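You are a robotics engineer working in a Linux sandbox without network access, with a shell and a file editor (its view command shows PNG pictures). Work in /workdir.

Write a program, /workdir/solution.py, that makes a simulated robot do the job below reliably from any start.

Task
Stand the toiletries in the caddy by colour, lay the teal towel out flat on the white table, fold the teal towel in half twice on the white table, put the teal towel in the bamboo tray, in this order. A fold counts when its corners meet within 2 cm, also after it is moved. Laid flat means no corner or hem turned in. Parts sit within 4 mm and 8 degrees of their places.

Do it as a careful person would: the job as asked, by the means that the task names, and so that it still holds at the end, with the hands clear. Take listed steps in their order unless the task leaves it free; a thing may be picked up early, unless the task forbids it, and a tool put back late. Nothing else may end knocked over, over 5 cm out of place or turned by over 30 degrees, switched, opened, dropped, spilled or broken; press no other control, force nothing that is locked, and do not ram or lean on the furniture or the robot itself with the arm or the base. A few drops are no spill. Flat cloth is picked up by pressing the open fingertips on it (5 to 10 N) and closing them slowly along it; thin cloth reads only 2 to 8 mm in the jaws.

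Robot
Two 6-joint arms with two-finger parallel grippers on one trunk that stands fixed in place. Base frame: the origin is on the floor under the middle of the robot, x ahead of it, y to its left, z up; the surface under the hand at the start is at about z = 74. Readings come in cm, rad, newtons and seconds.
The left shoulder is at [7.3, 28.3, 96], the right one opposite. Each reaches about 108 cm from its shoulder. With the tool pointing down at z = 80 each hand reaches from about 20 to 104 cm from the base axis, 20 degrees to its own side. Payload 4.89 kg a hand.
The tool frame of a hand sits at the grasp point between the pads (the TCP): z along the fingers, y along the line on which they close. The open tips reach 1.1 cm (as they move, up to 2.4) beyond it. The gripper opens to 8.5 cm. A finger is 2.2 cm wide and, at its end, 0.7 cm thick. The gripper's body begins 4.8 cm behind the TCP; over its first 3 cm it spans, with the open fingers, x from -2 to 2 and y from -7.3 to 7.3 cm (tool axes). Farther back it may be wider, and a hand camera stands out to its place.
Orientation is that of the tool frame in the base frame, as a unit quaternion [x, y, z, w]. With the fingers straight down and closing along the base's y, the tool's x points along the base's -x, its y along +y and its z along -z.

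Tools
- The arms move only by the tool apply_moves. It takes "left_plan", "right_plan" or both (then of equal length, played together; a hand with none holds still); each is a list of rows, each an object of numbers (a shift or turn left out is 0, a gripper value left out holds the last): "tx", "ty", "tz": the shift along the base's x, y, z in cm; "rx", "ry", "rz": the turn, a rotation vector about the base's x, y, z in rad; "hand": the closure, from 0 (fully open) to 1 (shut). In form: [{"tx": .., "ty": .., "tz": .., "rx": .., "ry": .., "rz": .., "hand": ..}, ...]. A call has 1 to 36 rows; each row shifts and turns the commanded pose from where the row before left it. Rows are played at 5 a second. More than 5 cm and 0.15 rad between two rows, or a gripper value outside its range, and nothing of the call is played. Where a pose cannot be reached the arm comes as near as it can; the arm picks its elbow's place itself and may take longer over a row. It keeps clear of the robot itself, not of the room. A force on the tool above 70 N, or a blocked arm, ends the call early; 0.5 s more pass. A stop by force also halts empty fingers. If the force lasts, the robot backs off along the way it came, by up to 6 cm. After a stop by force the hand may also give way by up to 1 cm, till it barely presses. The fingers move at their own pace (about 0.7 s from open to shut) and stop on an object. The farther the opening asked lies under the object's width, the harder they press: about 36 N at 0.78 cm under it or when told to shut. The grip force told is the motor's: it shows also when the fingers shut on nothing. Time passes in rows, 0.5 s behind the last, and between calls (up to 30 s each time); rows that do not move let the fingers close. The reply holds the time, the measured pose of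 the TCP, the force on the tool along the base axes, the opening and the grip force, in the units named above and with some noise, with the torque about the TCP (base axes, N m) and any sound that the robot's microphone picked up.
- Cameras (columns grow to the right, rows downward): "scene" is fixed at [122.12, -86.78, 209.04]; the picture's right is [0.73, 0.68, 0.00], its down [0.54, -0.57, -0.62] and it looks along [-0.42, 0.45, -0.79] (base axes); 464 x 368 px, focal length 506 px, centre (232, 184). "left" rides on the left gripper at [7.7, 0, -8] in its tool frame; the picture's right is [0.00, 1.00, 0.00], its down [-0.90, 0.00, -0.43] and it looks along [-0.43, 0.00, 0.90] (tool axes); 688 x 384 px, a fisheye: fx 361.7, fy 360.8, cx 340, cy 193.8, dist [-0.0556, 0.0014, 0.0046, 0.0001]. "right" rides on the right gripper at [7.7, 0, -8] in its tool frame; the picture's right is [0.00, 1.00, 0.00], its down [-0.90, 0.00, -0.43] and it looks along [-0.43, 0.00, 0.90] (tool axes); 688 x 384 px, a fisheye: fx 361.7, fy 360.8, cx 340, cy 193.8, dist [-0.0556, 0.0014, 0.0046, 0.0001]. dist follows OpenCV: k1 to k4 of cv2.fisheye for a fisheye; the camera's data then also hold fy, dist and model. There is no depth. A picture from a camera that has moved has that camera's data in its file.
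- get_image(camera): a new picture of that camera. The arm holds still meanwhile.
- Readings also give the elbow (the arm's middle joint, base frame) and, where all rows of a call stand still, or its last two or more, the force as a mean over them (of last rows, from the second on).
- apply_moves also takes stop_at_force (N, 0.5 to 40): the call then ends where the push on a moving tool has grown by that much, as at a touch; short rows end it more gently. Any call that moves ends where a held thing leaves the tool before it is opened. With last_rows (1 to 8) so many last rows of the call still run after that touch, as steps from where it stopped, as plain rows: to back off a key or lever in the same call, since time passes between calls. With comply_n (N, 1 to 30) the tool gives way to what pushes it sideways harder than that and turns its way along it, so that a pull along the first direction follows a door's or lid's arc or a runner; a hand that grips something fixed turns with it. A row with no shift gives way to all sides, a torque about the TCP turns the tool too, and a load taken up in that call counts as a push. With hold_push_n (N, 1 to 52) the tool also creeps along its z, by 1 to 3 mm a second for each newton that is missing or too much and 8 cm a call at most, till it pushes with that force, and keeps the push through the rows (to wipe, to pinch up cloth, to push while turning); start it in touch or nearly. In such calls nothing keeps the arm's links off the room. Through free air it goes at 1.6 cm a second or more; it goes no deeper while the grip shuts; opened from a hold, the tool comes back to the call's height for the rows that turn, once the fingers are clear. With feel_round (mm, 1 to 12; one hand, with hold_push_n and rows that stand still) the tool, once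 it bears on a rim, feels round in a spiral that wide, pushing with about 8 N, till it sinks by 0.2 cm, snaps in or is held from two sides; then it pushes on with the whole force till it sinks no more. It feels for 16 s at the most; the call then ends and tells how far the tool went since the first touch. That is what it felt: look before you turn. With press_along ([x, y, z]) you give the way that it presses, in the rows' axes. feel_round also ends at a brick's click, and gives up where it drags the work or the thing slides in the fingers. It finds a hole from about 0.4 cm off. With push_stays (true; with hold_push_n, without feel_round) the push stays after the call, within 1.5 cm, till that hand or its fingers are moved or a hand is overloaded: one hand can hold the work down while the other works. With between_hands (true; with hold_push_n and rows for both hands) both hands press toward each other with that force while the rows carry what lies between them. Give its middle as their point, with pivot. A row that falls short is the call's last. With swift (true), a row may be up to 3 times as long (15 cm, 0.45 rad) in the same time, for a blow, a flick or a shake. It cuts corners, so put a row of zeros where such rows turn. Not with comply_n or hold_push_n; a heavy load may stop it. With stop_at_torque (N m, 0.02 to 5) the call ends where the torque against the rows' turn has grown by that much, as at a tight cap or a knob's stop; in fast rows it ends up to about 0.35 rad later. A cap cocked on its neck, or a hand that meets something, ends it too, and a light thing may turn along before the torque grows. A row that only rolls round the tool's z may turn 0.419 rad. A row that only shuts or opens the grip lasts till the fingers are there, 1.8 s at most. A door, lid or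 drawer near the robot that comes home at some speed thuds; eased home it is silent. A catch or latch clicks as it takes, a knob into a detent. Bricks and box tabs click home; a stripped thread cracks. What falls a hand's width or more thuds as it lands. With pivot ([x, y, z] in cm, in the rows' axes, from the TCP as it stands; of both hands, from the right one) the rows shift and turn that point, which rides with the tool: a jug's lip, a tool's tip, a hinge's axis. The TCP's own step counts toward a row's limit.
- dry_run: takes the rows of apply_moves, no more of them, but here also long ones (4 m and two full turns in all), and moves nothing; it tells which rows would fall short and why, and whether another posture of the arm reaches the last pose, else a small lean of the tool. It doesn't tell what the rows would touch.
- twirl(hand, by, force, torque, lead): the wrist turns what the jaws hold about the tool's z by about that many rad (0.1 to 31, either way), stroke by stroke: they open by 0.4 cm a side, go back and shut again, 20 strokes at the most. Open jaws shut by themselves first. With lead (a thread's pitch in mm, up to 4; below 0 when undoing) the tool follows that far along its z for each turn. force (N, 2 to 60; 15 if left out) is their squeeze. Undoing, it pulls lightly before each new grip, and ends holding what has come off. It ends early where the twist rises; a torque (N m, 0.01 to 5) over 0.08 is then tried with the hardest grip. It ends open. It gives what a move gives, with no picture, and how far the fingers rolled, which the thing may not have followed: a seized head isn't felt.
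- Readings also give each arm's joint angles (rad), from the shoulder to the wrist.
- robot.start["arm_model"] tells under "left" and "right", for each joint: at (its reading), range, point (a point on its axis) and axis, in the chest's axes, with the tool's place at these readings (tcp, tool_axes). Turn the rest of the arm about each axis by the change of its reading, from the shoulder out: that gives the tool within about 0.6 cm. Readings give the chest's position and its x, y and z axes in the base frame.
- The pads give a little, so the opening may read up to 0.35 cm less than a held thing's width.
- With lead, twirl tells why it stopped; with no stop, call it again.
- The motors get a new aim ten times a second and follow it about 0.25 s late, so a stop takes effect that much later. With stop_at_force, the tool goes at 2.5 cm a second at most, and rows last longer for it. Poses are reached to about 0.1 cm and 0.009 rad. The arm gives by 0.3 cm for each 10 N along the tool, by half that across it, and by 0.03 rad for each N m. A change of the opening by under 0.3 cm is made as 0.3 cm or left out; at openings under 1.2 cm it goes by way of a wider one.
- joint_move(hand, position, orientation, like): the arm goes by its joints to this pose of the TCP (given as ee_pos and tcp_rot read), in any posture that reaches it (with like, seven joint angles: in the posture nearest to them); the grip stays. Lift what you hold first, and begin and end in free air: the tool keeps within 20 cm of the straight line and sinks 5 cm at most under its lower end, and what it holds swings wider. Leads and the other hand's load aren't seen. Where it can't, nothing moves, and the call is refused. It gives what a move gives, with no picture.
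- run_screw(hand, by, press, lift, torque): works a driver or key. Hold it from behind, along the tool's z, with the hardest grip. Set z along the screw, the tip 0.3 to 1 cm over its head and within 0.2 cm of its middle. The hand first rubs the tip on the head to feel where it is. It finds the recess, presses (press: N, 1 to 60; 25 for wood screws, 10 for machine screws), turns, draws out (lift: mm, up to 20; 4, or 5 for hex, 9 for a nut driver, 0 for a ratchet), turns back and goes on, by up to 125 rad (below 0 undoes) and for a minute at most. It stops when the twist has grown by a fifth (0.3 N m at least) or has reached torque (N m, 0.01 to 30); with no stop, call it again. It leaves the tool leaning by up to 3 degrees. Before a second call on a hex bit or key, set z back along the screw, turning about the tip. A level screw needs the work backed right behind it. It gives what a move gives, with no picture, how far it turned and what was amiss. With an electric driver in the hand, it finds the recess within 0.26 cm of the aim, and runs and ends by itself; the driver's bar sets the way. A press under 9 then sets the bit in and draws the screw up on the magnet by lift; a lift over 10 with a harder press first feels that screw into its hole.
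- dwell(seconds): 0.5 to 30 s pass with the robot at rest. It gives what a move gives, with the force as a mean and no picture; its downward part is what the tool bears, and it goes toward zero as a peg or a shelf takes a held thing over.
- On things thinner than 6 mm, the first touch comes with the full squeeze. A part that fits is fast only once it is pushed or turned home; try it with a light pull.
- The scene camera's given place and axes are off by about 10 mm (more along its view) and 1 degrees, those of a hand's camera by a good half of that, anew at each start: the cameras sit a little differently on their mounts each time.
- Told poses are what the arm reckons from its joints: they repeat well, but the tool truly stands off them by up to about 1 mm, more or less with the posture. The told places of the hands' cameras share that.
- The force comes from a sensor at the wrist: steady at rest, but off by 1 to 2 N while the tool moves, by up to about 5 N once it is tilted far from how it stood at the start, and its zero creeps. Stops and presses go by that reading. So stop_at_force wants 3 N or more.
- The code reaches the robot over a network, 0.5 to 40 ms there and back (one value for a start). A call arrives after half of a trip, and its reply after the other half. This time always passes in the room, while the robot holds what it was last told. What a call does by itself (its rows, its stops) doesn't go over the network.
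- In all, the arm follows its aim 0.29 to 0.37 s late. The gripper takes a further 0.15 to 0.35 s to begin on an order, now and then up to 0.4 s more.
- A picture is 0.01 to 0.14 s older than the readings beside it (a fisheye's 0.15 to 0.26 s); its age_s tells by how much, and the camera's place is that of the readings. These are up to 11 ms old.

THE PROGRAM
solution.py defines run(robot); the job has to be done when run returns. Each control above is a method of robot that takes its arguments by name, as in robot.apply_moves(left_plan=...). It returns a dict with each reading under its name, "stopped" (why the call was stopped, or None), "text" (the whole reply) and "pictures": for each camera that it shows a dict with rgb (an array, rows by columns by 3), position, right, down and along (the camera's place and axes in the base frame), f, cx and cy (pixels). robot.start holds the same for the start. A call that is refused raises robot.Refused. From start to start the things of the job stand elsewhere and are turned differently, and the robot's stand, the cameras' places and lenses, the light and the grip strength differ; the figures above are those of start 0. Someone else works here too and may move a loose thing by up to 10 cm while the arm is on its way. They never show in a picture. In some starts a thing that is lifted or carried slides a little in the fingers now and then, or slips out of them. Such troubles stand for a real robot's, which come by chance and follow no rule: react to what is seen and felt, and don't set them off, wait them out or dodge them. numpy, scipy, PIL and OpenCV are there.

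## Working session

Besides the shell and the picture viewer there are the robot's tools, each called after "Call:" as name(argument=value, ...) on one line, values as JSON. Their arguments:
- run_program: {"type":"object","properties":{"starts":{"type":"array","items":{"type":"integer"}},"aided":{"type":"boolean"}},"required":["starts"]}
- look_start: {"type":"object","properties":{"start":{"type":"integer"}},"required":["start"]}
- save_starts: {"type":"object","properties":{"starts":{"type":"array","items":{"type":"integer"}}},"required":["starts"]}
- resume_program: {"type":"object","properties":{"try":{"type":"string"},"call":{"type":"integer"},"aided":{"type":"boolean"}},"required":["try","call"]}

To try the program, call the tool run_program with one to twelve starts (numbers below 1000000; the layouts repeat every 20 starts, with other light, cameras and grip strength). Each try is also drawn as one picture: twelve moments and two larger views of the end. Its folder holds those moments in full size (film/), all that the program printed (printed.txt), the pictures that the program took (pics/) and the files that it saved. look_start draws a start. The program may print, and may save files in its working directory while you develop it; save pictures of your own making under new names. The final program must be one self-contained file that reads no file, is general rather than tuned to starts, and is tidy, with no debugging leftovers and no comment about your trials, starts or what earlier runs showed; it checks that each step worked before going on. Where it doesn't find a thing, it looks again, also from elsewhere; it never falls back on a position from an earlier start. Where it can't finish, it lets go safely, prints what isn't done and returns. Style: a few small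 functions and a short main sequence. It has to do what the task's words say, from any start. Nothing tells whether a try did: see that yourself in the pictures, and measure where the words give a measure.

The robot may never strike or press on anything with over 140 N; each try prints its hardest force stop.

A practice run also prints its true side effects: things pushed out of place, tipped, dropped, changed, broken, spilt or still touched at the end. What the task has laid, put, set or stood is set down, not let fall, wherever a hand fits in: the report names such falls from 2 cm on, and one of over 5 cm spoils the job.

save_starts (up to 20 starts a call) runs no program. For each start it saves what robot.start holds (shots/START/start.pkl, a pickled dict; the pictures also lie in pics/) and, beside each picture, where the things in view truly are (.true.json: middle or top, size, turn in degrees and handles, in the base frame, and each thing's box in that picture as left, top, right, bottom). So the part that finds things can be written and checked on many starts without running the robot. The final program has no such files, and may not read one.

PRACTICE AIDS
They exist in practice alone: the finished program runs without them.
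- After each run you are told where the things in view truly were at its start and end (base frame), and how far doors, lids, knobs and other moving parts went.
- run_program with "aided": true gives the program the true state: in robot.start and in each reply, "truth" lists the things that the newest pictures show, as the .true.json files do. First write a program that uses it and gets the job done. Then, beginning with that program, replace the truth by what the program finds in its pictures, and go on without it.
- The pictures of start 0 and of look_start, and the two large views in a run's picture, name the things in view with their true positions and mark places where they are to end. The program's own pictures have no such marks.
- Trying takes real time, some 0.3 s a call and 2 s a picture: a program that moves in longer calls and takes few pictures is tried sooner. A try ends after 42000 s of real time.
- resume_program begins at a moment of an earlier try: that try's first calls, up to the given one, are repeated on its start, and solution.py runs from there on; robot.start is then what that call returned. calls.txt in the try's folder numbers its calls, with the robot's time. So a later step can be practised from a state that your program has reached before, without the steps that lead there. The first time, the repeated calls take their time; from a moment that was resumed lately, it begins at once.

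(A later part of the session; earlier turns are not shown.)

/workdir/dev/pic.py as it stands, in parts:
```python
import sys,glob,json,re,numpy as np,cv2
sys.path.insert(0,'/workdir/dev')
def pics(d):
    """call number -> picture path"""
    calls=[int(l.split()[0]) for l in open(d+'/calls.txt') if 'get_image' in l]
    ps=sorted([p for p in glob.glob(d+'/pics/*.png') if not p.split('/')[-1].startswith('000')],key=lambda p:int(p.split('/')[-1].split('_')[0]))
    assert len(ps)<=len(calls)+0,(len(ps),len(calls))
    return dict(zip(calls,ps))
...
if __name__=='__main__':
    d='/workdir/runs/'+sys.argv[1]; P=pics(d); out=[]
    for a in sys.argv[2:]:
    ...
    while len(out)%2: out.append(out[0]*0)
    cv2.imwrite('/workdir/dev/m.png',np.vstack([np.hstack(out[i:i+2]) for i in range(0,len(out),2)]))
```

Call:
run_program(starts=[88,89,90,91,92,93,94,95,96,97,98,99], aided=true)

```text
start 88: the program ran to its end; ended at 882 s after 607 calls; force stops 0; side effects: guest soap was dropped, not set down; guest shower gel was dropped, not set down; picture: runs/043_start88/film.png
truly, at the start (base frame, cm): caddy middle [35.8, 46.2, 75.8], turned 89.0 degrees; shampoo miniature middle [56.0, 31.4, 79.0], turned -55.0 degrees; shower gel miniature middle [67.6, 38.9, 78.6], turned 170.0 degrees; lotion miniature middle [56.3, 41.3, 78.4], turned 75.0 degrees; after-sun miniature middle [56.5, 21.2, 78.2], turned 27.0 degrees; wrapped soap middle [62.9, 25.0, 77.3], turned 135.0 degrees; teal towel middle [43.8, -6.0, 75.9], its own corners [[42.8, 5.7, 74.6], [36.5, -2.3, 74.8], [29.6, -15.5, 74.4], [46.7, 2.1, 79.3]], 30% lying open; white table top [60.0, 0.0, 74.0], turned -90.0 degrees; bamboo tray top [45.0, -37.5, 74.5], turned -90.0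 degrees; round vase middle [85.0, 45.0, 81.6], turned -90.0 degrees; bamboo tray middle [45.0, -37.5, 75.2], turned -90.0 degrees
truly, at the end (base frame, cm): caddy middle [35.8, 46.2, 75.8], turned 89.0 degrees; shampoo miniature middle [35.5, 36.3, 79.8], turned -55.0 degrees; shower gel miniature middle [35.7, 41.2, 79.4], turned 96.0 degrees; lotion miniature middle [35.9, 46.2, 79.2], turned 75.0 degrees; after-sun miniature middle [36.1, 51.1, 79.0], turned 107.0 degrees; wrapped soap middle [36.1, 56.2, 78.1], turned 88.0 degrees; teal towel middle [43.8, -6.0, 75.9], its own corners [[42.8, 5.7, 74.6], [36.5, -2.3, 74.8], [29.6, -15.5, 74.4], [46.7, 2.1, 79.3]], 30% lying open; white table top [60.0, 0.0, 74.0], turned -90.0 degrees; bamboo tray top [45.0, -37.5, 74.5], turned -90.0 degrees; bamboo tray middle [45.0, -37.5, 75.2], turned -90.0 degrees

start 89: the program ran to its end; ended at 1167 s after 760 calls; force stops 0; side effects: guest after sun on the floor; guest shampoo was dropped, not set down; guest soap was dropped, not set down; picture: runs/043_start89/film.png
truly, at the start (base frame, cm): caddy middle [35.2, 35.1, 75.8], turned 106.0 degrees; shampoo miniature middle [63.5, 26.8, 79.0], turned -115.0 degrees; shower gel miniature middle [47.3, 28.2, 78.6], turned -176.0 degrees; lotion miniature middle [65.3, 3.9, 78.4], turned -140.0 degrees; after-sun miniature middle [42.8, 18.2, 78.2], turned -154.0 degrees; wrapped soap middle [63.3, 33.5, 77.3], turned -149.0 degrees; teal towel middle [46.4, -16.4, 76.1], its own corners [[43.0, -6.1, 74.5], [38.8, -16.0, 74.4], [35.8, -27.0, 74.7], [47.7, -9.1, 79.5]], 27% lying open; white table top [60.0, -10.0, 74.0], turned -90.0 degrees; bamboo tray top [45.0, -47.5, 74.5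], turned -90.0 degrees; round vase middle [85.0, 35.0, 81.6], turned -90.0 degrees; bamboo tray middle [45.0, -47.5, 75.2], turned -90.0 degrees
truly, at the end (base frame, cm): caddy middle [35.2, 35.1, 75.8], turned 106.0 degrees; shampoo miniature middle [38.0, 25.6, 79.8], turned -141.0 degrees; shower gel miniature middle [36.5, 30.3, 79.4], turned -175.0 degrees; lotion miniature middle [35.1, 35.1, 79.2], turned -140.0 degrees; after-sun miniature middle [0.7, 52.7, 1.4], turned 26.0 degrees; wrapped soap middle [32.4, 44.7, 78.1], turned 106.0 degrees; teal towel middle [46.4, -16.4, 76.1], its own corners [[43.0, -6.1, 74.5], [38.8, -16.0, 74.4], [35.8, -27.0, 74.7], [47.7, -9.1, 79.5]], 27% lying open; white table top [60.0, -10.0, 74.0], turned -90.0 degrees; bamboo tray top [45.0, -47.5, 74.5], turned -90.0 degrees; bamboo tray middle [45.0, -47.5, 75.2], turned -90.0 degrees
Not done: standing the toiletries in the caddy, as the yellow toiletry would not go into the caddy.

start 90: the program ran to its end; ended at 878 s after 537 calls; force stops 0; side effects: guest shower gel was dropped, not set down; guest soap was dropped, not set down; picture: runs/043_start90/film.png
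truly, at the start (base frame, cm): caddy middle [32.8, 34.5, 75.8], turned -57.0 degrees; shampoo miniature middle [49.3, 25.9, 79.0], turned 122.0 degrees; shower gel miniature middle [60.5, 50.1, 78.6], turned 114.0 degrees; lotion miniature middle [60.3, 26.2, 78.4], turned 161.0 degrees; after-sun miniature middle [45.9, 46.9, 78.2], turned -12.0 degrees; wrapped soap middle [51.9, 41.5, 77.3], turned 118.0 degrees; teal towel middle [41.7, -12.1, 76.2], its own corners [[33.9, -3.4, 74.5], [34.6, -14.9, 74.3], [37.7, -26.2, 76.3], [36.6, -3.6, 78.3]], 28% lying open; white table top [55.0, 0.0, 74.0], turned -90.0 degrees; bamboo tray top [40.0, -37.5, 74.5], turned -90.0 degrees; round vase middle [80.0, 45.0, 81.6], turned -90.0 degrees
truly, at the end (base frame, cm): caddy middle [32.8, 34.5, 75.8], turned -57.0 degrees; shampoo miniature middle [27.3, 42.9, 79.8], turned 122.0 degrees; shower gel miniature middle [30.0, 38.8, 79.4], turned -82.0 degrees; lotion miniature middle [32.7, 34.5, 79.2], turned 161.0 degrees; after-sun miniature middle [35.5, 30.2, 79.0], turned -31.0 degrees; wrapped soap middle [38.3, 26.1, 78.1], turned 124.0 degrees; teal towel middle [41.7, -12.1, 76.2], its own corners [[33.9, -3.4, 74.5], [34.6, -14.9, 74.3], [37.7, -26.2, 76.3], [36.6, -3.6, 78.3]], 28% lying open; white table top [55.0, 0.0, 74.0], turned -90.0 degrees; bamboo tray top [40.0, -37.5, 74.5], turned -90.0 degrees; bamboo tray middle [40.0, -37.5, 75.2], turned -90.0 degrees

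start 91: the program ran to its end; ended at 1114 s after 711 calls; force stops 0; side effects: none; picture: runs/043_start91/film.png
truly, at the start (base frame, cm): caddy middle [51.3, 38.1, 75.8], turned -1.0 degrees; shampoo miniature middle [61.9, 16.0, 79.0], turned -43.0 degrees; shower gel miniature middle [37.5, 20.9, 78.6], turned 82.0 degrees; lotion miniature middle [48.3, 48.9, 78.4], turned -52.0 degrees; after-sun miniature middle [76.3, 20.7, 78.2], turned -132.0 degrees; wrapped soap middle [80.5, 28.3, 77.3], turned 108.0 degrees; teal towel middle [49.0, -15.5, 76.2], its own corners [[43.5, -5.3, 74.5], [41.3, -16.5, 74.4], [41.2, -29.1, 74.6], [47.7, -8.2, 76.8]], 28% lying open; white table top [65.0, -5.0, 74.0], turned -90.0 degrees; bamboo tray top [50.0, -42.5, 74.5], turned -90.0 degrees; round vase middle [90.0, 40.0, 81.6], turned -90.0 degrees; bamboo tray middle [50.0, -42.5, 75.2], turned -90.0 degrees
truly, at the end (base frame, cm): caddy middle [51.3, 38.1, 75.8], turned -1.0 degrees; shampoo miniature middle [41.3, 38.3, 79.8], turned -21.0 degrees; shower gel miniature middle [46.3, 38.2, 79.4], turned 81.0 degrees; lotion miniature middle [51.4, 38.1, 79.2], turned -76.0 degrees; after-sun miniature middle [56.3, 38.0, 79.0], turned -132.0 degrees; wrapped soap middle [67.1, 39.2, 76.8], turned 179.0 degrees; teal towel middle [49.0, -15.5, 76.2], its own corners [[43.5, -5.3, 74.5], [41.3, -16.5, 74.4], [41.2, -29.1, 74.6], [47.7, -8.2, 76.8]], 28% lying open; white table top [65.0, -5.0, 74.0], turned -90.0 degrees; bamboo tray top [50.0, -42.5, 74.5], turned -90.0 degrees; bamboo tray middle [50.0, -42.5, 75.2], turned -90.0 degrees
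Not done: standing the toiletries in the caddy, as the pink toiletry would not go into the caddy.

start 92: the program ran to its end; ended at 712 s after 435 calls; force stops 0; side effects: guest shower gel was dropped, not set down; guest soap was dropped, not set down; picture: runs/043_start92/film.png
truly, at the start (base frame, cm): caddy middle [41.6, 44.9, 75.8], turned -94.0 degrees; shampoo miniature middle [56.9, 37.8, 79.0], turned -107.0 degrees; shower gel miniature middle [69.2, 25.2, 78.6], turned -72.0 degrees; lotion miniature middle [43.2, 24.3, 78.4], turned 14.0 degrees; after-sun miniature middle [73.5, 46.3, 78.2], turned -161.0 degrees; wrapped soap middle [71.0, 18.7, 77.3], turned -175.0 degrees; teal towel middle [47.2, -4.0, 76.2], its own corners [[43.4, 6.6, 74.6], [39.3, -4.0, 74.4], [37.2, -15.5, 74.6], [48.4, 4.4, 78.3]], 28% lying open; white table top [65.0, 0.0, 74.0], turned -90.0 degrees; bamboo tray top [50.0, -37.5, 74.5], turned -90.0 degrees; round vase middle [90.0, 45.0, 81.6], turned -90.0 degrees; bamboo tray middle [50.0, -37.5, 75.2], turned -90.0 degrees
truly, at the end (base frame, cm): caddy middle [41.6, 44.9, 75.8], turned -94.0 degrees; shampoo miniature middle [42.2, 54.9, 79.8], turned -108.0 degrees; shower gel miniature middle [41.9, 49.9, 79.4], turned -52.0 degrees; lotion miniature middle [41.6, 44.9, 79.2], turned 115.0 degrees; after-sun miniature middle [41.3, 40.0, 79.0], turned -161.0 degrees; wrapped soap middle [41.0, 35.0, 78.1], turned -94.0 degrees; teal towel middle [47.2, -4.0, 76.2], its own corners [[43.4, 6.6, 74.6], [39.3, -4.0, 74.4], [37.2, -15.5, 74.6], [48.4, 4.4, 78.3]], 28% lying open; white table top [65.0, 0.0, 74.0], turned -90.0 degrees; bamboo tray top [50.0, -37.5, 74.5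], turned -90.0 degrees; bamboo tray middle [50.0, -37.5, 75.2], turned -90.0 degrees

start 93: the program ran to its end; ended at 763 s after 456 calls; force stops 0; side effects: none; picture: runs/043_start93/film.png
truly, at the start (base frame, cm): caddy middle [37.6, 19.9, 75.8], turned 90.0 degrees; shampoo miniature middle [70.8, 22.2, 79.0], turned -5.0 degrees; shower gel miniature middle [54.2, 38.2, 78.6], turned 139.0 degrees; lotion miniature middle [54.2, 13.8, 78.4], turned 4.0 degrees; after-sun miniature middle [28.5, 25.1, 78.2], turned 3.0 degrees; wrapped soap middle [62.9, 14.2, 77.3], turned -7.0 degrees; teal towel middle [41.0, -12.7, 76.1], its own corners [[37.1, -1.3, 74.6], [32.9, -10.7, 74.6], [32.2, -26.5, 74.3], [41.3, -4.1, 80.0]], 27% lying open; white table top [60.0, -10.0, 74.0], turned -90.0 degrees; bamboo tray top [45.0, -47.5, 74.5], turned -90.0 degrees; round vase middle [85.0, 35.0, 81.6], turned -90.0 degrees
truly, at the end (base frame, cm): caddy middle [37.6, 19.9, 75.8], turned 90.0 degrees; shampoo miniature middle [37.6, 9.9, 79.8], turned -21.0 degrees; shower gel miniature middle [37.7, 15.0, 79.4], turned 132.0 degrees; lotion miniature middle [37.6, 19.9, 79.2], turned 7.0 degrees; after-sun miniature middle [37.6, 24.9, 79.0], turned -10.0 degrees; wrapped soap middle [37.5, 30.0, 78.1], turned -91.0 degrees; teal towel middle [41.0, -12.7, 76.1], its own corners [[37.1, -1.3, 74.6], [32.9, -10.7, 74.6], [32.2, -26.5, 74.3], [41.3, -4.1, 80.0]], 27% lying open; white table top [60.0, -10.0, 74.0], turned -90.0 degrees; bamboo tray top [45.0, -47.5, 74.5], turned -90.0 degrees; bamboo tray middle [45.0, -47.5, 75.2], turned -90.0 degrees

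start 94: the program ran to its end; ended at 728 s after 485 calls; force stops 0; side effects: none; picture: runs/043_start94/film.png
truly, at the start (base frame, cm): caddy middle [38.6, 25.8, 75.8], turned -98.0 degrees; shampoo miniature middle [49.2, 46.4, 79.0], turned 36.0 degrees; shower gel miniature middle [63.6, 18.8, 78.6], turned -164.0 degrees; lotion miniature middle [52.3, 23.4, 78.4], turned 63.0 degrees; after-sun miniature middle [50.7, 29.2, 78.2], turned -147.0 degrees; wrapped soap middle [71.9, 40.4, 77.3], turned -139.0 degrees; teal towel middle [46.5, -10.5, 76.0], its own corners [[44.8, 0.8, 74.5], [38.9, -7.9, 74.7], [33.7, -19.9, 74.4], [48.7, -2.3, 80.0]], 28% lying open; white table top [65.0, -5.0, 74.0], turned -90.0 degrees; bamboo tray top [50.0, -42.5, 74.5], turned -90.0 degrees; round vase middle [90.0, 40.0, 81.6], turned -90.0 degrees; bamboo tray middle [50.0, -42.5, 75.2], turned -90.0 degrees
truly, at the end (base frame, cm): caddy middle [38.6, 25.8, 75.8], turned -98.0 degrees; shampoo miniature middle [40.0, 35.7, 79.8], turned -84.0 degrees; shower gel miniature middle [39.4, 30.8, 79.4], turned -164.0 degrees; lotion miniature middle [38.6, 25.7, 79.2], turned 119.0 degrees; after-sun miniature middle [37.9, 20.8, 79.0], turned 169.0 degrees; wrapped soap middle [47.1, 29.9, 75.1], turned 26.0 degrees; teal towel middle [46.5, -10.5, 76.0], its own corners [[44.8, 0.8, 74.5], [38.9, -7.9, 74.7], [33.7, -19.9, 74.4], [48.7, -2.3, 80.0]], 28% lying open; white table top [65.0, -5.0, 74.0], turned -90.0 degrees; bamboo tray top [50.0, -42.5, 74.5], turned -90.0 degrees; bamboo tray middle [50.0, -42.5, 75.2], turned -90.0 degrees
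Not done: standing the toiletries in the caddy, as the pink toiletry would not go into the caddy.

start 95: the program ran to its end; ended at 1007 s after 678 calls; force stops 0; side effects: guest shampoo on the floor; picture: runs/043_start95/film.png
truly, at the start (base frame, cm): caddy middle [35.9, 23.6, 75.8], turned 73.0 degrees; shampoo miniature middle [43.0, 54.0, 79.0], turned -27.0 degrees; shower gel miniature middle [62.9, 21.8, 78.6], turned 152.0 degrees; lotion miniature middle [54.5, 48.1, 78.4], turned 148.0 degrees; after-sun miniature middle [63.9, 36.9, 78.2], turned -28.0 degrees; wrapped soap middle [48.6, 28.1, 77.3], turned -134.0 degrees; teal towel middle [42.4, -7.0, 76.1], its own corners [[43.0, 4.2, 74.3], [34.8, -3.6, 74.7], [28.5, -12.4, 74.3], [45.7, 0.1, 79.7]], 27% lying open; white table top [60.0, 0.0, 74.0], turned -90.0 degrees; bamboo tray top [45.0, -37.5, 74.5], turned -90.0 degrees; round vase middle [85.0, 45.0, 81.6], turned -90.0 degrees; bamboo tray middle [45.0, -37.5, 75.2], turned -90.0 degrees
truly, at the end (base frame, cm): caddy middle [35.9, 23.6, 75.8], turned 73.0 degrees; shampoo miniature middle [5.9, 33.3, 1.8], turned -78.0 degrees; shower gel miniature middle [34.4, 18.9, 79.4], turned 152.0 degrees; lotion miniature middle [35.9, 23.6, 79.2], turned -128.0 degrees; after-sun miniature middle [37.5, 28.4, 79.0], turned 17.0 degrees; wrapped soap middle [38.9, 33.2, 78.1], turned -108.0 degrees; teal towel middle [42.4, -7.0, 76.1], its own corners [[43.0, 4.2, 74.3], [34.8, -3.6, 74.7], [28.5, -12.4, 74.3], [45.7, 0.1, 79.7]], 27% lying open; white table top [60.0, 0.0, 74.0], turned -90.0 degrees; bamboo tray top [45.0, -37.5, 74.5], turned -90.0 degrees; bamboo tray middle [45.0, -37.5, 75.2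], turned -90.0 degrees
Not done: standing the toiletries in the caddy, as the teal toiletry would not go into the caddy.

start 96: the program ran to its end; ended at 890 s after 637 calls; force stops 0; side effects: guest after sun on the floor; picture: runs/043_start96/film.png
truly, at the start (base frame, cm): caddy middle [41.8, 47.5, 75.8], turned -91.0 degrees; shampoo miniature middle [77.9, 39.7, 79.0], turned 52.0 degrees; shower gel miniature middle [70.7, 54.0, 78.6], turned 146.0 degrees; lotion miniature middle [51.6, 29.8, 78.4], turned -58.0 degrees; after-sun miniature middle [33.8, 45.5, 78.2], turned 17.0 degrees; wrapped soap middle [50.2, 45.2, 77.3], turned 47.0 degrees; teal towel middle [49.8, 5.5, 76.3], its own corners [[45.8, 17.0, 74.5], [41.6, 7.5, 74.6], [41.2, -7.9, 74.9], [50.1, 14.2, 79.8]], 26% lying open; white table top [65.0, 5.0, 74.0], turned -90.0 degrees; bamboo tray top [50.0, -32.5, 74.5], turned -90.0 degrees; bamboo tray middle [50.0, -32.5, 75.2], turned -90.0 degrees
truly, at the end (base frame, cm): caddy middle [41.8, 47.5, 75.8], turned -91.0 degrees; shampoo miniature middle [42.1, 57.4, 79.8], turned 52.0 degrees; shower gel miniature middle [41.8, 52.5, 79.4], turned 147.0 degrees; lotion miniature middle [41.8, 47.4, 79.2], turned -34.0 degrees; after-sun miniature middle [6.4, 35.2, 1.4], turned 172.0 degrees; wrapped soap middle [41.6, 37.5, 78.1], turned 89.0 degrees; teal towel middle [49.8, 5.5, 76.3], its own corners [[45.8, 17.0, 74.5], [41.6, 7.5, 74.6], [41.2, -7.9, 74.9], [50.1, 14.2, 79.8]], 26% lying open; white table top [65.0, 5.0, 74.0], turned -90.0 degrees; bamboo tray top [50.0, -32.5, 74.5], turned -90.0 degrees; bamboo tray middle [50.0, -32.5, 75.2], turned -90.0 degrees
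Not done: standing the toiletries in the caddy, as the yellow toiletry would not go into the caddy.

start 97: the program ran to its end; ended at 789 s after 495 calls; force stops 0; side effects: guest soap was dropped, not set down; guest shower gel was dropped, not set down; picture: runs/043_start97/film.png
truly, at the start (base frame, cm): caddy middle [39.9, 25.9, 75.8], turned 76.0 degrees; shampoo miniature middle [62.0, 23.1, 79.0], turned 150.0 degrees; shower gel miniature middle [51.2, 21.9, 78.6], turned 76.0 degrees; lotion miniature middle [57.8, 39.2, 78.4], turned 145.0 degrees; after-sun miniature middle [36.5, 51.5, 78.2], turned 94.0 degrees; wrapped soap middle [69.8, 41.1, 77.3], turned -163.0 degrees; teal towel middle [45.8, -7.4, 76.1], its own corners [[41.9, 4.0, 74.6], [37.6, -5.4, 74.6], [36.6, -21.0, 74.3], [45.8, 1.1, 80.1]], 28% lying open; white table top [60.0, 0.0, 74.0], turned -90.0 degrees; bamboo tray top [45.0, -37.5, 74.5], turned -90.0 degrees; round vase middle [85.0, 45.0, 81.6], turned -90.0 degrees; bamboo tray middle [45.0, -37.5, 75.2], turned -90.0 degrees
truly, at the end (base frame, cm): caddy middle [39.9, 25.9, 75.8], turned 76.0 degrees; shampoo miniature middle [37.4, 16.2, 79.8], turned 149.0 degrees; shower gel miniature middle [45.9, 21.5, 77.2], turned 80.0 degrees; lotion miniature middle [39.8, 25.9, 79.2], turned 174.0 degrees; after-sun miniature middle [41.1, 30.7, 79.0], turned 94.0 degrees; wrapped soap middle [42.3, 35.6, 78.1], turned -104.0 degrees; teal towel middle [45.8, -7.4, 76.1], its own corners [[41.9, 4.0, 74.6], [37.6, -5.4, 74.6], [36.6, -21.0, 74.3], [45.8, 1.1, 80.1]], 28% lying open; white table top [60.0, 0.0, 74.0], turned -90.0 degrees; bamboo tray top [45.0, -37.5, 74.5], turned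 -90.0 degrees; bamboo tray middle [45.0, -37.5, 75.2], turned -90.0 degrees

start 98: the program ran to its end; ended at 807 s after 490 calls; force stops 0; side effects: guest shampoo was dropped, not set down; guest soap was dropped, not set down; picture: runs/043_start98/film.png
truly, at the start (base frame, cm): caddy middle [45.3, 37.3, 75.8], turned 89.0 degrees; shampoo miniature middle [63.8, 43.8, 79.0], turned -124.0 degrees; shower gel miniature middle [62.3, 27.2, 78.6], turned 53.0 degrees; lotion miniature middle [68.7, 8.4, 78.4], turned -4.0 degrees; after-sun miniature middle [41.3, 17.1, 78.2], turned 111.0 degrees; wrapped soap middle [74.8, 24.5, 77.3], turned -31.0 degrees; teal towel middle [49.2, -9.2, 76.1], its own corners [[43.7, 0.8, 74.5], [41.0, -10.1, 74.5], [40.0, -21.0, 74.6], [45.9, -1.0, 79.2]], 28% lying open; white table top [65.0, -5.0, 74.0], turned -90.0 degrees; bamboo tray top [50.0, -42.5, 74.5], turned -90.0 degrees; round vase middle [90.0, 40.0, 81.6], turned -90.0 degrees; bamboo tray middle [50.0, -42.5, 75.2], turned -90.0 degrees
truly, at the end (base frame, cm): caddy middle [45.3, 37.3, 75.8], turned 89.0 degrees; shampoo miniature middle [45.2, 27.3, 79.8], turned -178.0 degrees; shower gel miniature middle [45.2, 32.3, 79.4], turned 113.0 degrees; lotion miniature middle [45.2, 37.3, 79.2], turned -4.0 degrees; after-sun miniature middle [44.4, 21.9, 75.4], turned 84.0 degrees; wrapped soap middle [45.4, 47.3, 78.1], turned -92.0 degrees; teal towel middle [49.2, -9.2, 76.1], its own corners [[43.7, 0.8, 74.5], [41.0, -10.1, 74.5], [40.0, -21.0, 74.6], [45.9, -1.0, 79.2]], 28% lying open; white table top [65.0, -5.0, 74.0], turned -90.0 degrees; bamboo tray top [50.0, -42.5, 74.5], turned -90.0 degrees; bamboo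 tray middle [50.0, -42.5, 75.2], turned -90.0 degrees
Not done: standing the toiletries in the caddy, as the yellow toiletry would not go into the caddy.

start 99: the program ran to its end; ended at 764 s after 452 calls; force stops 0; side effects: guest soap was dropped, not set down; guest shower gel was dropped, not set down; picture: runs/043_start99/film.png
truly, at the start (base frame, cm): caddy middle [36.2, 18.3, 75.8], turned 101.0 degrees; shampoo miniature middle [67.4, 18.5, 79.0], turned 14.0 degrees; shower gel miniature middle [33.1, 35.6, 78.6], turned 6.0 degrees; lotion miniature middle [38.4, 42.8, 78.4], turned 138.0 degrees; after-sun miniature middle [70.0, 11.6, 78.2], turned -110.0 degrees; wrapped soap middle [48.5, 31.6, 77.3], turned -83.0 degrees; teal towel middle [41.1, -14.2, 76.1], its own corners [[38.1, -2.3, 74.6], [33.4, -11.2, 74.7], [27.9, -25.6, 74.3], [42.5, -6.1, 80.1]], 28% lying open; white table top [60.0, -10.0, 74.0], turned -90.0 degrees; bamboo tray top [45.0, -47.5, 74.5], turned -90.0 degrees; round vase middle [85.0, 35.0, 81.6], turned -90.0 degrees; bamboo tray middle [45.0, -47.5, 75.2], turned -90.0 degrees
truly, at the end (base frame, cm): caddy middle [36.2, 18.3, 75.8], turned 101.0 degrees; shampoo miniature middle [38.1, 8.5, 79.8], turned 14.0 degrees; shower gel miniature middle [37.1, 13.3, 79.4], turned -95.0 degrees; lotion miniature middle [36.2, 18.3, 79.2], turned 108.0 degrees; after-sun miniature middle [35.1, 23.3, 79.0], turned 32.0 degrees; wrapped soap middle [34.2, 28.1, 78.1], turned -79.0 degrees; teal towel middle [41.1, -14.2, 76.1], its own corners [[38.1, -2.3, 74.6], [33.4, -11.2, 74.7], [27.9, -25.7, 74.3], [42.7, -6.3, 80.2]], 28% lying open; white table top [60.0, -10.0, 74.0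], turned -90.0 degrees; bamboo tray top [45.0, -47.5, 74.5], turned -90.0 degrees; bamboo tray middle [45.0, -47.5, 75.2], turned -90.0 degrees
```

```bash
cd /workdir; for s in 89 95 96 91 94 97 98; do echo "== $s"; grep -E "DROPPED|TROUBLE| lies |left the tool" runs/043_start$s/log.txt | cut -c1-150; done
```

```text
== 89
76/115 DROPPED pink [62.22 33.85 91.   -0.94 -0.    0.  ]
95/145 DROPPED yellow [38.52 28.65 91.    0.    0.    0.  ]
180/283 DROPPED teal [62.16 26.77 91.   -1.05  0.    0.  ]
194/303 pink lies [ 0.04 -0.16 -0.  ] tilt90 gap 1.6 [64.92 39.11 74.74  0.77 -0.3   0.  ] [55.   10.   74.74  0.5  -0.3   0.  ]
237/361 TROUBLE the yellow toiletry is not to be seen
261/395 teal lies [ 0.07 -0.18 -0.  ] tilt90 gap 1.6 [64.32 20.12 75.2  -1.22  0.8   0.  ] [65.    0.   77.4  -1.5  -0.77  0.  ]
284/440 pink lies [ 0.03 -0.1  -0.  ] tilt90 gap 1.6 [55.02  9.94 75.14  0.49  0.8   0.  ] [40.    5.   77.4   0.5  -0.77  0.  ]
354/569 DROPPED pink [38.3  14.88 91.   -0.7   0.    0.01]
367/587 pink lies [ 0.01 -0.01 -0.  ] tilt90 gap 1.6 [42.88 10.42 75.8  -0.75  0.8   0.  ] [60.   10.   77.4  -1.5  -0.77  0.  ]
375/602 !! stopped stopped in row 6 (left hand): the held thing left the tool; the commanded pose is now the measured one
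398/641 pink lies [-0.02 -0.11  0.  ] tilt90 gap 1.6 [42.96 10.22 75.8  -0.7   0.8   0.  ] [60.   10.   77.4  -1.5  -0.77  0.  ]
406/656 !! stopped stopped in row 7 (left hand): the held thing left the tool; the commanded pose is now the measured one
441/697 TROUBLE the yellow toiletry is not to be seen
473/746 pink lies [0.01 0.   0.  ] tilt90 gap 1.6 [42.89 10.24 75.8  -0.69  0.8   0.  ] [60.   10.   77.4  -1.5  -0.77  0.  ]
496/790 pink lies [-0.22 -0.75 -0.9 ] gap 1.6 [59.77  9.95 75.8   1.65  0.8   0.  ] [45.    5.   77.4   1.5  -0.77  0.  ]
519/836 pink lies [0.08 0.01 0.  ] tilt90 gap 1.6 [44.86  3.31 75.8  -1.68  0.8   0.  ] [60.   10.   77.4  -1.5  -0.77  0.  ]
607/980 TROUBLE the yellow toiletry is not to be seen
619/998 TROUBLE standing the toiletries in the caddy the yellow toiletry would not go into the caddy
654/1035 TROUBLE the yellow toiletry is not to be seen
698/1087 TROUBLE the yellow toiletry is not to be seen
742/1140 TROUBLE the yellow toiletry is not to be seen
754/1159 TROUBLE standing the toiletries in the caddy the yellow toiletry would not go into the caddy
== 95
76/117 DROPPED pink [46.4  29.21 91.   -0.66  0.    0.  ]
95/146 DROPPED purple [53.27 46.49 91.   -0.   -0.    0.  ]
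147/231 DROPPED teal [36.14 26.42 91.    0.54 -0.2  -0.  ]
160/247 pink lies [ 0.03 -0.04 -0.  ] tilt90 gap 1.55 [52.11 31.12 74.82 -2.51 -0.4   0.  ] [55.   15.   77.4  -1.5   1.17  0.  ]
187/301 purple lies [-0.12  0.02  0.  ] tilt90 gap 1.41 [47.48 46.53 74.9   0.01  0.    0.  ] [65.   5.  74.9  0.   0.   0. ]
230/363 TROUBLE the teal toiletry is not to be seen
268/429 DROPPED pink [42.77 28.74 91.   -0.22 -0.   -0.  ]
281/444 purple lies [ 0.1  -0.05  0.  ] tilt90 gap 1.6 [65.1   5.14 74.98 -0.01 -0.6   0.  ] [50.   25.   77.4   0.5   0.97  0.  ]
308/496 pink lies [-0.12 -0.01  0.  ] tilt90 gap 1.6 [45.18 26.35 75.8  -0.37  0.    0.  ] [60.  15.  75.8 -1.   0.   0. ]
397/643 pink lies [-0.02 -0.01 -0.  ] tilt90 gap 1.6 [60.04 14.91 75.8  -1.    0.8   0.  ] [55.   30.   77.4  -1.   -0.77  0.  ]
481/771 TROUBLE the teal toiletry is not to be seen
525/823 TROUBLE the teal toiletry is not to be seen
537/842 TROUBLE standing the toiletries in the caddy the teal toiletry would not go into the caddy
572/878 TROUBLE the teal toiletry is not to be seen
616/929 TROUBLE the teal toiletry is not to be seen
660/980 TROUBLE the teal toiletry is not to be seen
672/999 TROUBLE standing the toiletries in the caddy the teal toiletry would not go into the caddy
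== 96
76/118 DROPPED pink [46.61 41.95 91.   -0.45 -0.   -0.  ]
95/146 DROPPED yellow [38.57 43.63 91.   -0.    0.   -0.  ]
115/175 DROPPED purple [49.33 33.77 91.   -0.    0.   -0.  ]
194/291 pink lies [-0.06 -0.04  0.  ] tilt90 gap 1.6 [54.14 41.56 75.8   0.01  0.8   0.  ] [65.   20.   77.4   0.   -0.77  0.  ]
237/349 TROUBLE the yellow toiletry is not to be seen
261/381 purple lies [-0.02 -0.06  0.  ] tilt90 gap 1.6 [53.19 32.92 75.14 -0.18  0.8   0.  ] [75.   10.   77.4   0.   -0.77  0.  ]
298/453 DROPPED pink [59.64 23.52 91.    0.    0.01 -0.01]
344/521 pink lies [-0.1  -0.02  0.  ] tilt90 gap 1.6 [66.3  23.48 75.8   0.02  0.8   0.  ] [50.   25.   77.4   0.   -0.77  0.  ]
440/655 TROUBLE the yellow toiletry is not to be seen
484/706 TROUBLE the yellow toiletry is not to be seen
496/726 TROUBLE standing the toiletries in the caddy the yellow toiletry would not go into the caddy
531/761 TROUBLE the yellow toiletry is not to be seen
575/814 TROUBLE the yellow toiletry is not to be seen
619/865 TROUBLE the yellow toiletry is not to be seen
631/885 TROUBLE standing the toiletries in the caddy the yellow toiletry would not go into the caddy
== 91
76/116 DROPPED pink [65.95 35.57 91.    1.27 -0.    0.  ]
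128/198 DROPPED purple [50.41 41.35 91.    0.16 -0.4   0.  ]
180/278 DROPPED teal [54.01 24.64 91.   -0.01 -0.    0.  ]
238/366 TROUBLE the pink toiletry is not to be seen
262/399 purple lies [0.02 0.01 0.  ] tilt90 gap 1.55 [64.62 23.81 74.9  -1.47 -0.4   0.  ] [50.   15.   77.4  -1.5   1.17  0.  ]
285/442 teal lies [-0.11 -0.01 -0.  ] tilt90 gap 1.6 [47.66 23.91 75.2  -2.94  0.8   0.  ] [55.    5.   77.4  -2.5  -0.77  0.  ]
418/663 TROUBLE the pink toiletry is not to be seen
486/769 TROUBLE the pink toiletry is not to be seen
498/789 TROUBLE standing the toiletries in the caddy the pink toiletry would not go into the caddy
557/879 TROUBLE the pink toiletry is not to be seen
625/983 TROUBLE the pink toiletry is not to be seen
693/1087 TROUBLE the pink toiletry is not to be seen
705/1107 TROUBLE standing the toiletries in the caddy the pink toiletry would not go into the caddy
== 94
76/111 DROPPED pink [48.9  24.25 91.   -0.39  0.2  -0.  ]
99/150 DROPPED yellow [42.34 23.77 91.   -0.52  0.   -0.  ]
112/166 purple lies [ 0.02 -0.07  0.  ] tilt90 gap 0.4 [57.68 26.47 74.9   2.57 -0.4   0.  ] [55.   10.   77.4  -1.    1.17  0.  ]
174/277 DROPPED teal [45.21 41.76 91.   -0.15 -0.4  -0.  ]
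195/302 pink lies [-0.02 -0.06 -0.  ] tilt90 gap -1.66 [47.1  29.94 74.82 -1.76 -0.4   0.  ] [70.   15.   77.4  -1.5   1.17  0.  ]
195/302 TROUBLE there is no room to take the pink toiletry
223/339 yellow lies [-0.19  0.   -0.  ] tilt90 gap 1.6 [56.91 -3.95 75.14  0.07  0.8   0.  ] [70.   20.   77.4   0.   -0.77  0.  ]
279/430 teal lies [-0.   -0.16 -0.  ] tilt90 gap 1.6 [60.67 44.91 75.2  -1.03  0.8   0.  ] [55.   15.   77.4  -1.5  -0.77  0.  ]
368/573 pink lies [-0.03 -0.08 -0.  ] tilt90 gap -0.68 [47.09 29.91 74.82 -1.76 -0.4   0.  ] [65.   15.   77.4  -1.5   1.17  0.  ]
368/573 TROUBLE there is no room to take the pink toiletry
392/605 pink lies [ 0.   -0.08 -0.  ] tilt90 gap -0.66 [47.12 29.92 74.82 -1.76 -0.4   0.  ] [65.   15.   77.4  -1.5   1.17  0.  ]
392/605 TROUBLE there is no room to take the pink toiletry
404/623 TROUBLE standing the toiletries in the caddy the pink toiletry would not go into the caddy
419/640 pink lies [-0.01 -0.07 -0.  ] tilt90 gap -0.66 [47.11 29.92 74.82 -1.76 -0.4   0.  ] [65.   15.   77.4  -1.5   1.17  0.  ]
419/640 TROUBLE there is no room to take the pink toiletry
443/672 pink lies [-0.01 -0.08 -0.  ] tilt90 gap -0.67 [47.11 29.91 74.82 -1.76 -0.4   0.  ] [65.   15.   77.4  -1.5   1.17  0.  ]
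443/672 TROUBLE there is no room to take the pink toiletry
467/704 pink lies [-0.01 -0.09 -0.  ] tilt90 gap -0.65 [47.11 29.91 74.82 -1.76 -0.4   0.  ] [65.   15.   77.4  -1.5   1.17  0.  ]
467/704 TROUBLE there is no room to take the pink toiletry
479/722 TROUBLE standing the toiletries in the caddy the pink toiletry would not go into the caddy
== 97
76/115 DROPPED pink [55.86 38.19 91.   -0.72 -0.    0.  ]
129/198 DROPPED purple [56.72 38.82 91.    0.07  0.   -0.  ]
148/226 DROPPED orange [46.82 21.52 91.   -0.    0.   -0.  ]
198/303 pink lies [-0.   -0.02 -0.  ] tilt90 gap 0.5 [54.06 35.88 74.98 -2.    0.6   0.  ] [55.   10.   77.4  -2.5  -0.97  0.  ]
221/349 purple lies [ 0.   -0.11  0.  ] tilt90 gap 1.6 [60.04 44.26 74.9   0.98  0.    0.  ] [70.   5.  74.9  1.   0.   0. ]
324/500 TROUBLE the orange toiletry is not to be seen
358/554 DROPPED pink [45.51 29.17 91.    1.15 -0.   -0.  ]
371/570 purple lies [-0.08 -0.16  0.  ] tilt90 gap 1.6 [69.88  4.8  75.14  1.    0.8   0.  ] [65.   35.   77.4   1.   -0.77  0.  ]
394/614 pink lies [-0.02 -0.03 -0.  ] tilt90 gap 1.6 [51.58 29.16 75.8  -0.08  0.8   0.  ] [55.   10.   77.4   1.   -0.77  0.  ]
== 98
76/115 DROPPED pink [51.69 42.48 91.    0.2  -0.4  -0.  ]
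95/145 DROPPED yellow [43.62 31.76 91.    0.    0.    0.  ]
184/290 DROPPED teal [50.72 32.28 91.   -1.05  0.2  -0.  ]
211/338 DROPPED pink [50.99 45.76 91.    0.05 -0.39 -0.  ]
225/354 yellow lies [-0.07  0.11 -0.  ] tilt90 gap -1.0 [43.53 22.09 75.14 -0.1   0.8   0.  ] [65.   15.   77.4   0.5  -0.77  0.  ]
225/354 TROUBLE there is no room to take the yellow toiletry
286/458 pink lies [-0.01  0.04 -0.  ] tilt90 gap 0.73 [57.79 44.43 75.8  -0.15  0.8   0.  ] [65.   15.   77.4   1.   -0.77  0.  ]
294/472 !! stopped stopped in row 6 (left hand): the held thing left the tool; the commanded pose is now the measured one
309/497 pink lies [ 0.   -0.02 -0.  ] tilt90 gap 0.04 [57.4  44.47 75.8  -0.11  0.8   0.  ] [65.   15.   77.4   1.   -0.77  0.  ]
373/611 yellow lies [-0.06  0.08 -0.  ] tilt90 gap -1.04 [43.54 22.05 75.14 -0.09  0.8   0.  ] [65.   15.   77.4   1.   -0.77  0.  ]
373/611 TROUBLE there is no room to take the yellow toiletry
397/650 yellow lies [-0.08  0.08 -0.  ] tilt90 gap -1.05 [43.52 22.05 75.14 -0.09  0.8   0.  ] [65.   15.   77.4   1.   -0.77  0.  ]
397/650 TROUBLE there is no room to take the yellow toiletry
409/674 TROUBLE standing the toiletries in the caddy the yellow toiletry would not go into the caddy
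424/694 yellow lies [-0.09  0.08 -0.  ] tilt90 gap -1.0 [43.52 22.05 75.14 -0.09  0.8   0.  ] [65.   15.   77.4   1.   -0.77  0.  ]
424/694 TROUBLE there is no room to take the yellow toiletry
448/733 yellow lies [-0.05  0.09 -0.  ] tilt90 gap -1.02 [43.56 22.06 75.14 -0.1   0.8   0.  ] [65.   15.   77.4   1.   -0.77  0.  ]
448/733 TROUBLE there is no room to take the yellow toiletry
472/773 yellow lies [-0.08  0.1  -0.  ] tilt90 gap -1.02 [43.52 22.07 75.14 -0.1   0.8   0.  ] [65.   15.   77.4   1.   -0.77  0.  ]
472/773 TROUBLE there is no room to take the yellow toiletry
484/797 TROUBLE standing the toiletries in the caddy the yellow toiletry would not go into the caddy
```

```bash
cd /workdir; grep -B3 -A8 "orange toiletry is not" runs/043_start97/log.txt | cut -c1-220; awk -F/ '$1>=360 && $1<=400 || $1>=470 && $1<=520' runs/043_start89/log.txt | cut -c1-150; python - <<'EOF'
import sys; sys.path.insert(0,'/workdir/dev')
from pic import *
out=[]
for d,cs in (('043_start97',(260,328)),('043_start91',(352,356)),('043_start94',(368,)),('043_start98',(373,))):
    P=pics('/workdir/runs/'+d)
    for a in cs:
        k=min(P,key=lambda c:abs(c-a)); im=cv2.imread(P[k]); cv2.putText(im,d[-2:]+' '+str(k),(50,20),0,.6,(0,0,255),2); out.append(im)
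cv2.imwrite('/workdir/dev/m.png',np.vstack([np.hstack(out[i:i+2]) for i in range(0,len(out),2)]))
EOF
```

```text
316/488    both 0.29 False [ 1.72 -0.4  -1.6 ] tilt66
316/488    both 0.01 False [ 1.25  2.29 -1.6 ] tilt66
320/494    both 0.31 False [ 1.75 -0.41 -1.6 ] tilt66
324/500 TROUBLE the orange toiletry is not to be seen
328/506    caddy 132 [-0.07 -0.05 -0.53]
328/506    seated [ 0.8  1.   0.9 -0.5 -0.4 -0.5  0.2 -0.1 -0.5  0.6  0.3  0.3  0.6  0.9  1.   1.   0.8  1. ] [0. 0. 0.] (array([ 2.18, -6.89, -0.4 ]), 66, '')
332/508    caddy 132 [-0.07 -0.06 -0.54]
332/508    seated [ 1.   1.   1.   0.7  0.4  0.3  0.  -0.1 -0.9  1.  -1.  -0.6 -0.   0.9  1.   1.   1.   1. ] [0. 0. 0.] (array([ 2.18, -6.89, -0.4 ]), 66, '')
340/519    both 0.52 True [-0.01 -0.12  0.  ]
340/519 pink [-0.01 -0.12  0.  ] gap 1.6 [54.99  9.98 78.2   0.67  0.    0.  ] [42.34 35.52 79.    1.32  0.    0.  ] 4.8
344/523    over 0.74 [ 0.06 -0.12  0.  ]
346/530    grip 2.18 2.2
363/582    both 0.61 False [ 0.  0. -0.] tilt90
367/587 pink lies [ 0.01 -0.01 -0.  ] tilt90 gap 1.6 [42.88 10.42 75.8  -0.75  0.8   0.  ] [60.   10.   77.4  -1.5  -0.77  0.  ]
371/594    over 0.67 [ 0.01 -0.07 -0.  ] tilt90
373/601    grip 2.2 2.2
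375/602 !! stopped stopped in row 6 (left hand): the held thing left the tool; the commanded pose is now the measured one
390/627    both 0.59 False [-0.    0.03  0.  ] tilt90
390/627    both 0.2 True [0.62 0.05 0.9 ] tilt90
394/636    both 0.62 False [-0.   -0.06  0.  ] tilt90
398/641 pink lies [-0.02 -0.11  0.  ] tilt90 gap 1.6 [42.96 10.22 75.8  -0.7   0.8   0.  ] [60.   10.   77.4  -1.5  -0.77  0.  ]
473/746 pink lies [0.01 0.   0.  ] tilt90 gap 1.6 [42.89 10.24 75.8  -0.69  0.8   0.  ] [60.   10.   77.4  -1.5  -0.77  0.  ]
477/752    over 0.71 [ 0.   -0.06  0.  ] tilt90
479/760    grip 2.2 2.2
492/785    both 0.6 False [ 0.75 -0.03 -0.9 ]
496/790 pink lies [-0.22 -0.75 -0.9 ] gap 1.6 [59.77  9.95 75.8   1.65  0.8   0.  ] [45.    5.   77.4   1.5  -0.77  0.  ]
500/798    over 0.36 [-0.06 -0.81 -0.9 ]
502/806    grip 2.2 2.2
515/831    both 0.52 False [-0.07  0.04  0.  ] tilt90
519/836 pink lies [0.08 0.01 0.  ] tilt90 gap 1.6 [44.86  3.31 75.8  -1.68  0.8   0.  ] [60.   10.   77.4  -1.5  -0.77  0.  ]
```

View /workdir/dev/m.png

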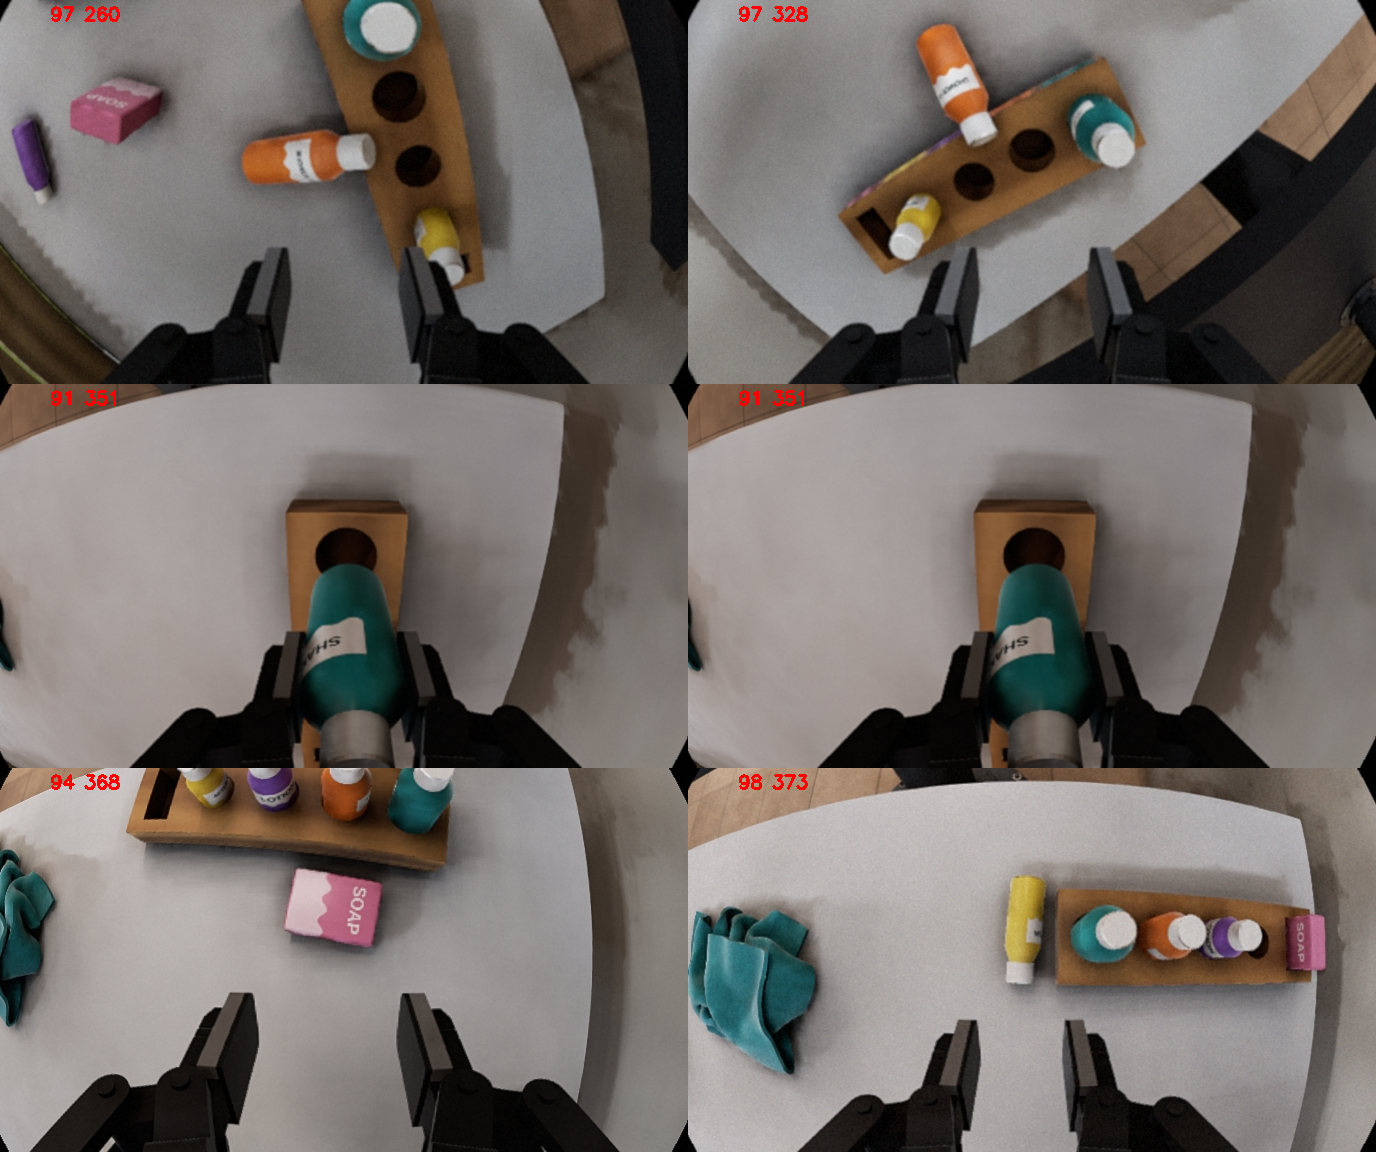

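```bash
cd /workdir; for f in runs/01[3-9]_*/log.txt runs/03*/log.txt runs/04*/log.txt; do awk -v f=$f '/PAR|cloth/{exit} /   grip/{split($1,a,"/"); t=a[2]; c=a[1]} /left the tool/{split($1,a,"/"); if(t) printf "%s +%d calls +%ds row %s; ", substr(f,6,11), a[1]-c, a[2]-t, $7}' $f; done; echo; grep -h "   over" runs/031*/log.txt runs/04*/log.txt | awk '$3<0.3' | cut -c1-80; grep -h "   caddy" runs/031*/log.txt runs/04*/log.txt | awk '$3<45' | cut -c1-60 | head -20; awk -F/ '$1>=372 && $1<=390' runs/043_start91/log.txt | cut -c1-150; python dev/pic.py 043_start91 370 374 378 382
```

```text
013_start12 +2 calls +2s row 6; 013_start12 +2 calls +2s row 5; 013_start12 +2 calls +3s row 12; 013_start12 +2 calls +1s row 6; 013_start18 +2 calls +2s row 5; 013_start18 +2 calls +1s row 7; 013_start18 +2 calls +4s row 18; 013_start18 +2 calls +3s row 13; 013_start8/ +2 calls +2s row 6; 014_start20 +2 calls +1s row 5; 014_start21 +2 calls +3s row 12; 014_start22 +2 calls +3s row 12; 014_start24 +2 calls +1s row 6; 014_start25 +2 calls +2s row 6; 014_start27 +2 calls +3s row 14; 014_start29 +2 calls +1s row 5; 014_start29 +2 calls +1s row 4; 031_start58 +2 calls +3s row 12; 031_start60 +2 calls +2s row 6; 031_start60 +2 calls +3s row 11; 041_start65 +2 calls +1s row 5; 041_start71 +2 calls +4s row 16; 041_start72 +2 calls +3s row 12; 041_start72 +2 calls +4s row 17; 041_start73 +2 calls +2s row 7; 041_start73 +2 calls +4s row 18; 041_start75 +2 calls +2s row 6; 041_start75 +2 calls +3s row 11; 042_start78 +2 calls +3s row 11; 042_start80 +2 calls +2s row 8; 042_start83 +2 calls +2s row 7; 042_start87 +2 calls +4s row 15; 042_start87 +2 calls +4s row 18; 043_start88 +2 calls +1s row 7; 043_start88 +2 calls +5s row 17; 043_start88 +2 calls +2s row 8; 043_start89 +2 calls +1s row 6; 043_start89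 +2 calls +2s row 7; 043_start92 +2 calls +2s row 6; 043_start98 +2 calls +2s row 6; 
152/239    over 0.29 [0.   0.03 0.  ]
447/718    over 0.24 [ 0.01 -0.06  0.  ]
93/137    over 0.23 [-0.03 -0.03  0.  ]
212/306    caddy 42 [ 0.01 -0.06 -0.45]
212/306    caddy 42 [ 0.03 -0.01 -0.71]
224/327    caddy 41 [-0.06  0.02 -0.38]
212/318    caddy 44 [ 0.08  0.03 -0.73]
214/305    caddy 42 [-0.06  0.01  0.43]
218/309    caddy 38 [-0.04  0.01  0.34]
216/323    caddy 40 [-0.02 -0.01  0.46]
222/324    caddy 34 [-0.03  0.03  0.04]
230/340    caddy 35 [-0.    0.03  0.02]
185/272    caddy 34 [-0.07 -0.04  0.2 ]
193/289    caddy 31 [-0.05 -0.01  0.14]
342/470    caddy 44 [-0.1   0.02  0.44]
182/268    caddy 44 [ 0.1   0.05 -0.43]
442/731    caddy 41 [0.01 0.05 0.27]
171/257    caddy 42 [-0.1  -0.06 -0.56]
426/724    caddy 43 [-0.08 -0.    0.17]
382/606    both 0.12 False [ 0.3   0.32 -1.7 ] tilt55
386/614    both 0.0 False [ 0.29  0.62 -1.7 ] tilt55
390/620    both 0.12 True [-1.7  -0.04  0.5 ] tilt55
390/620    both 0.03 False [ 0.28  0.62 -1.7 ] tilt55
```

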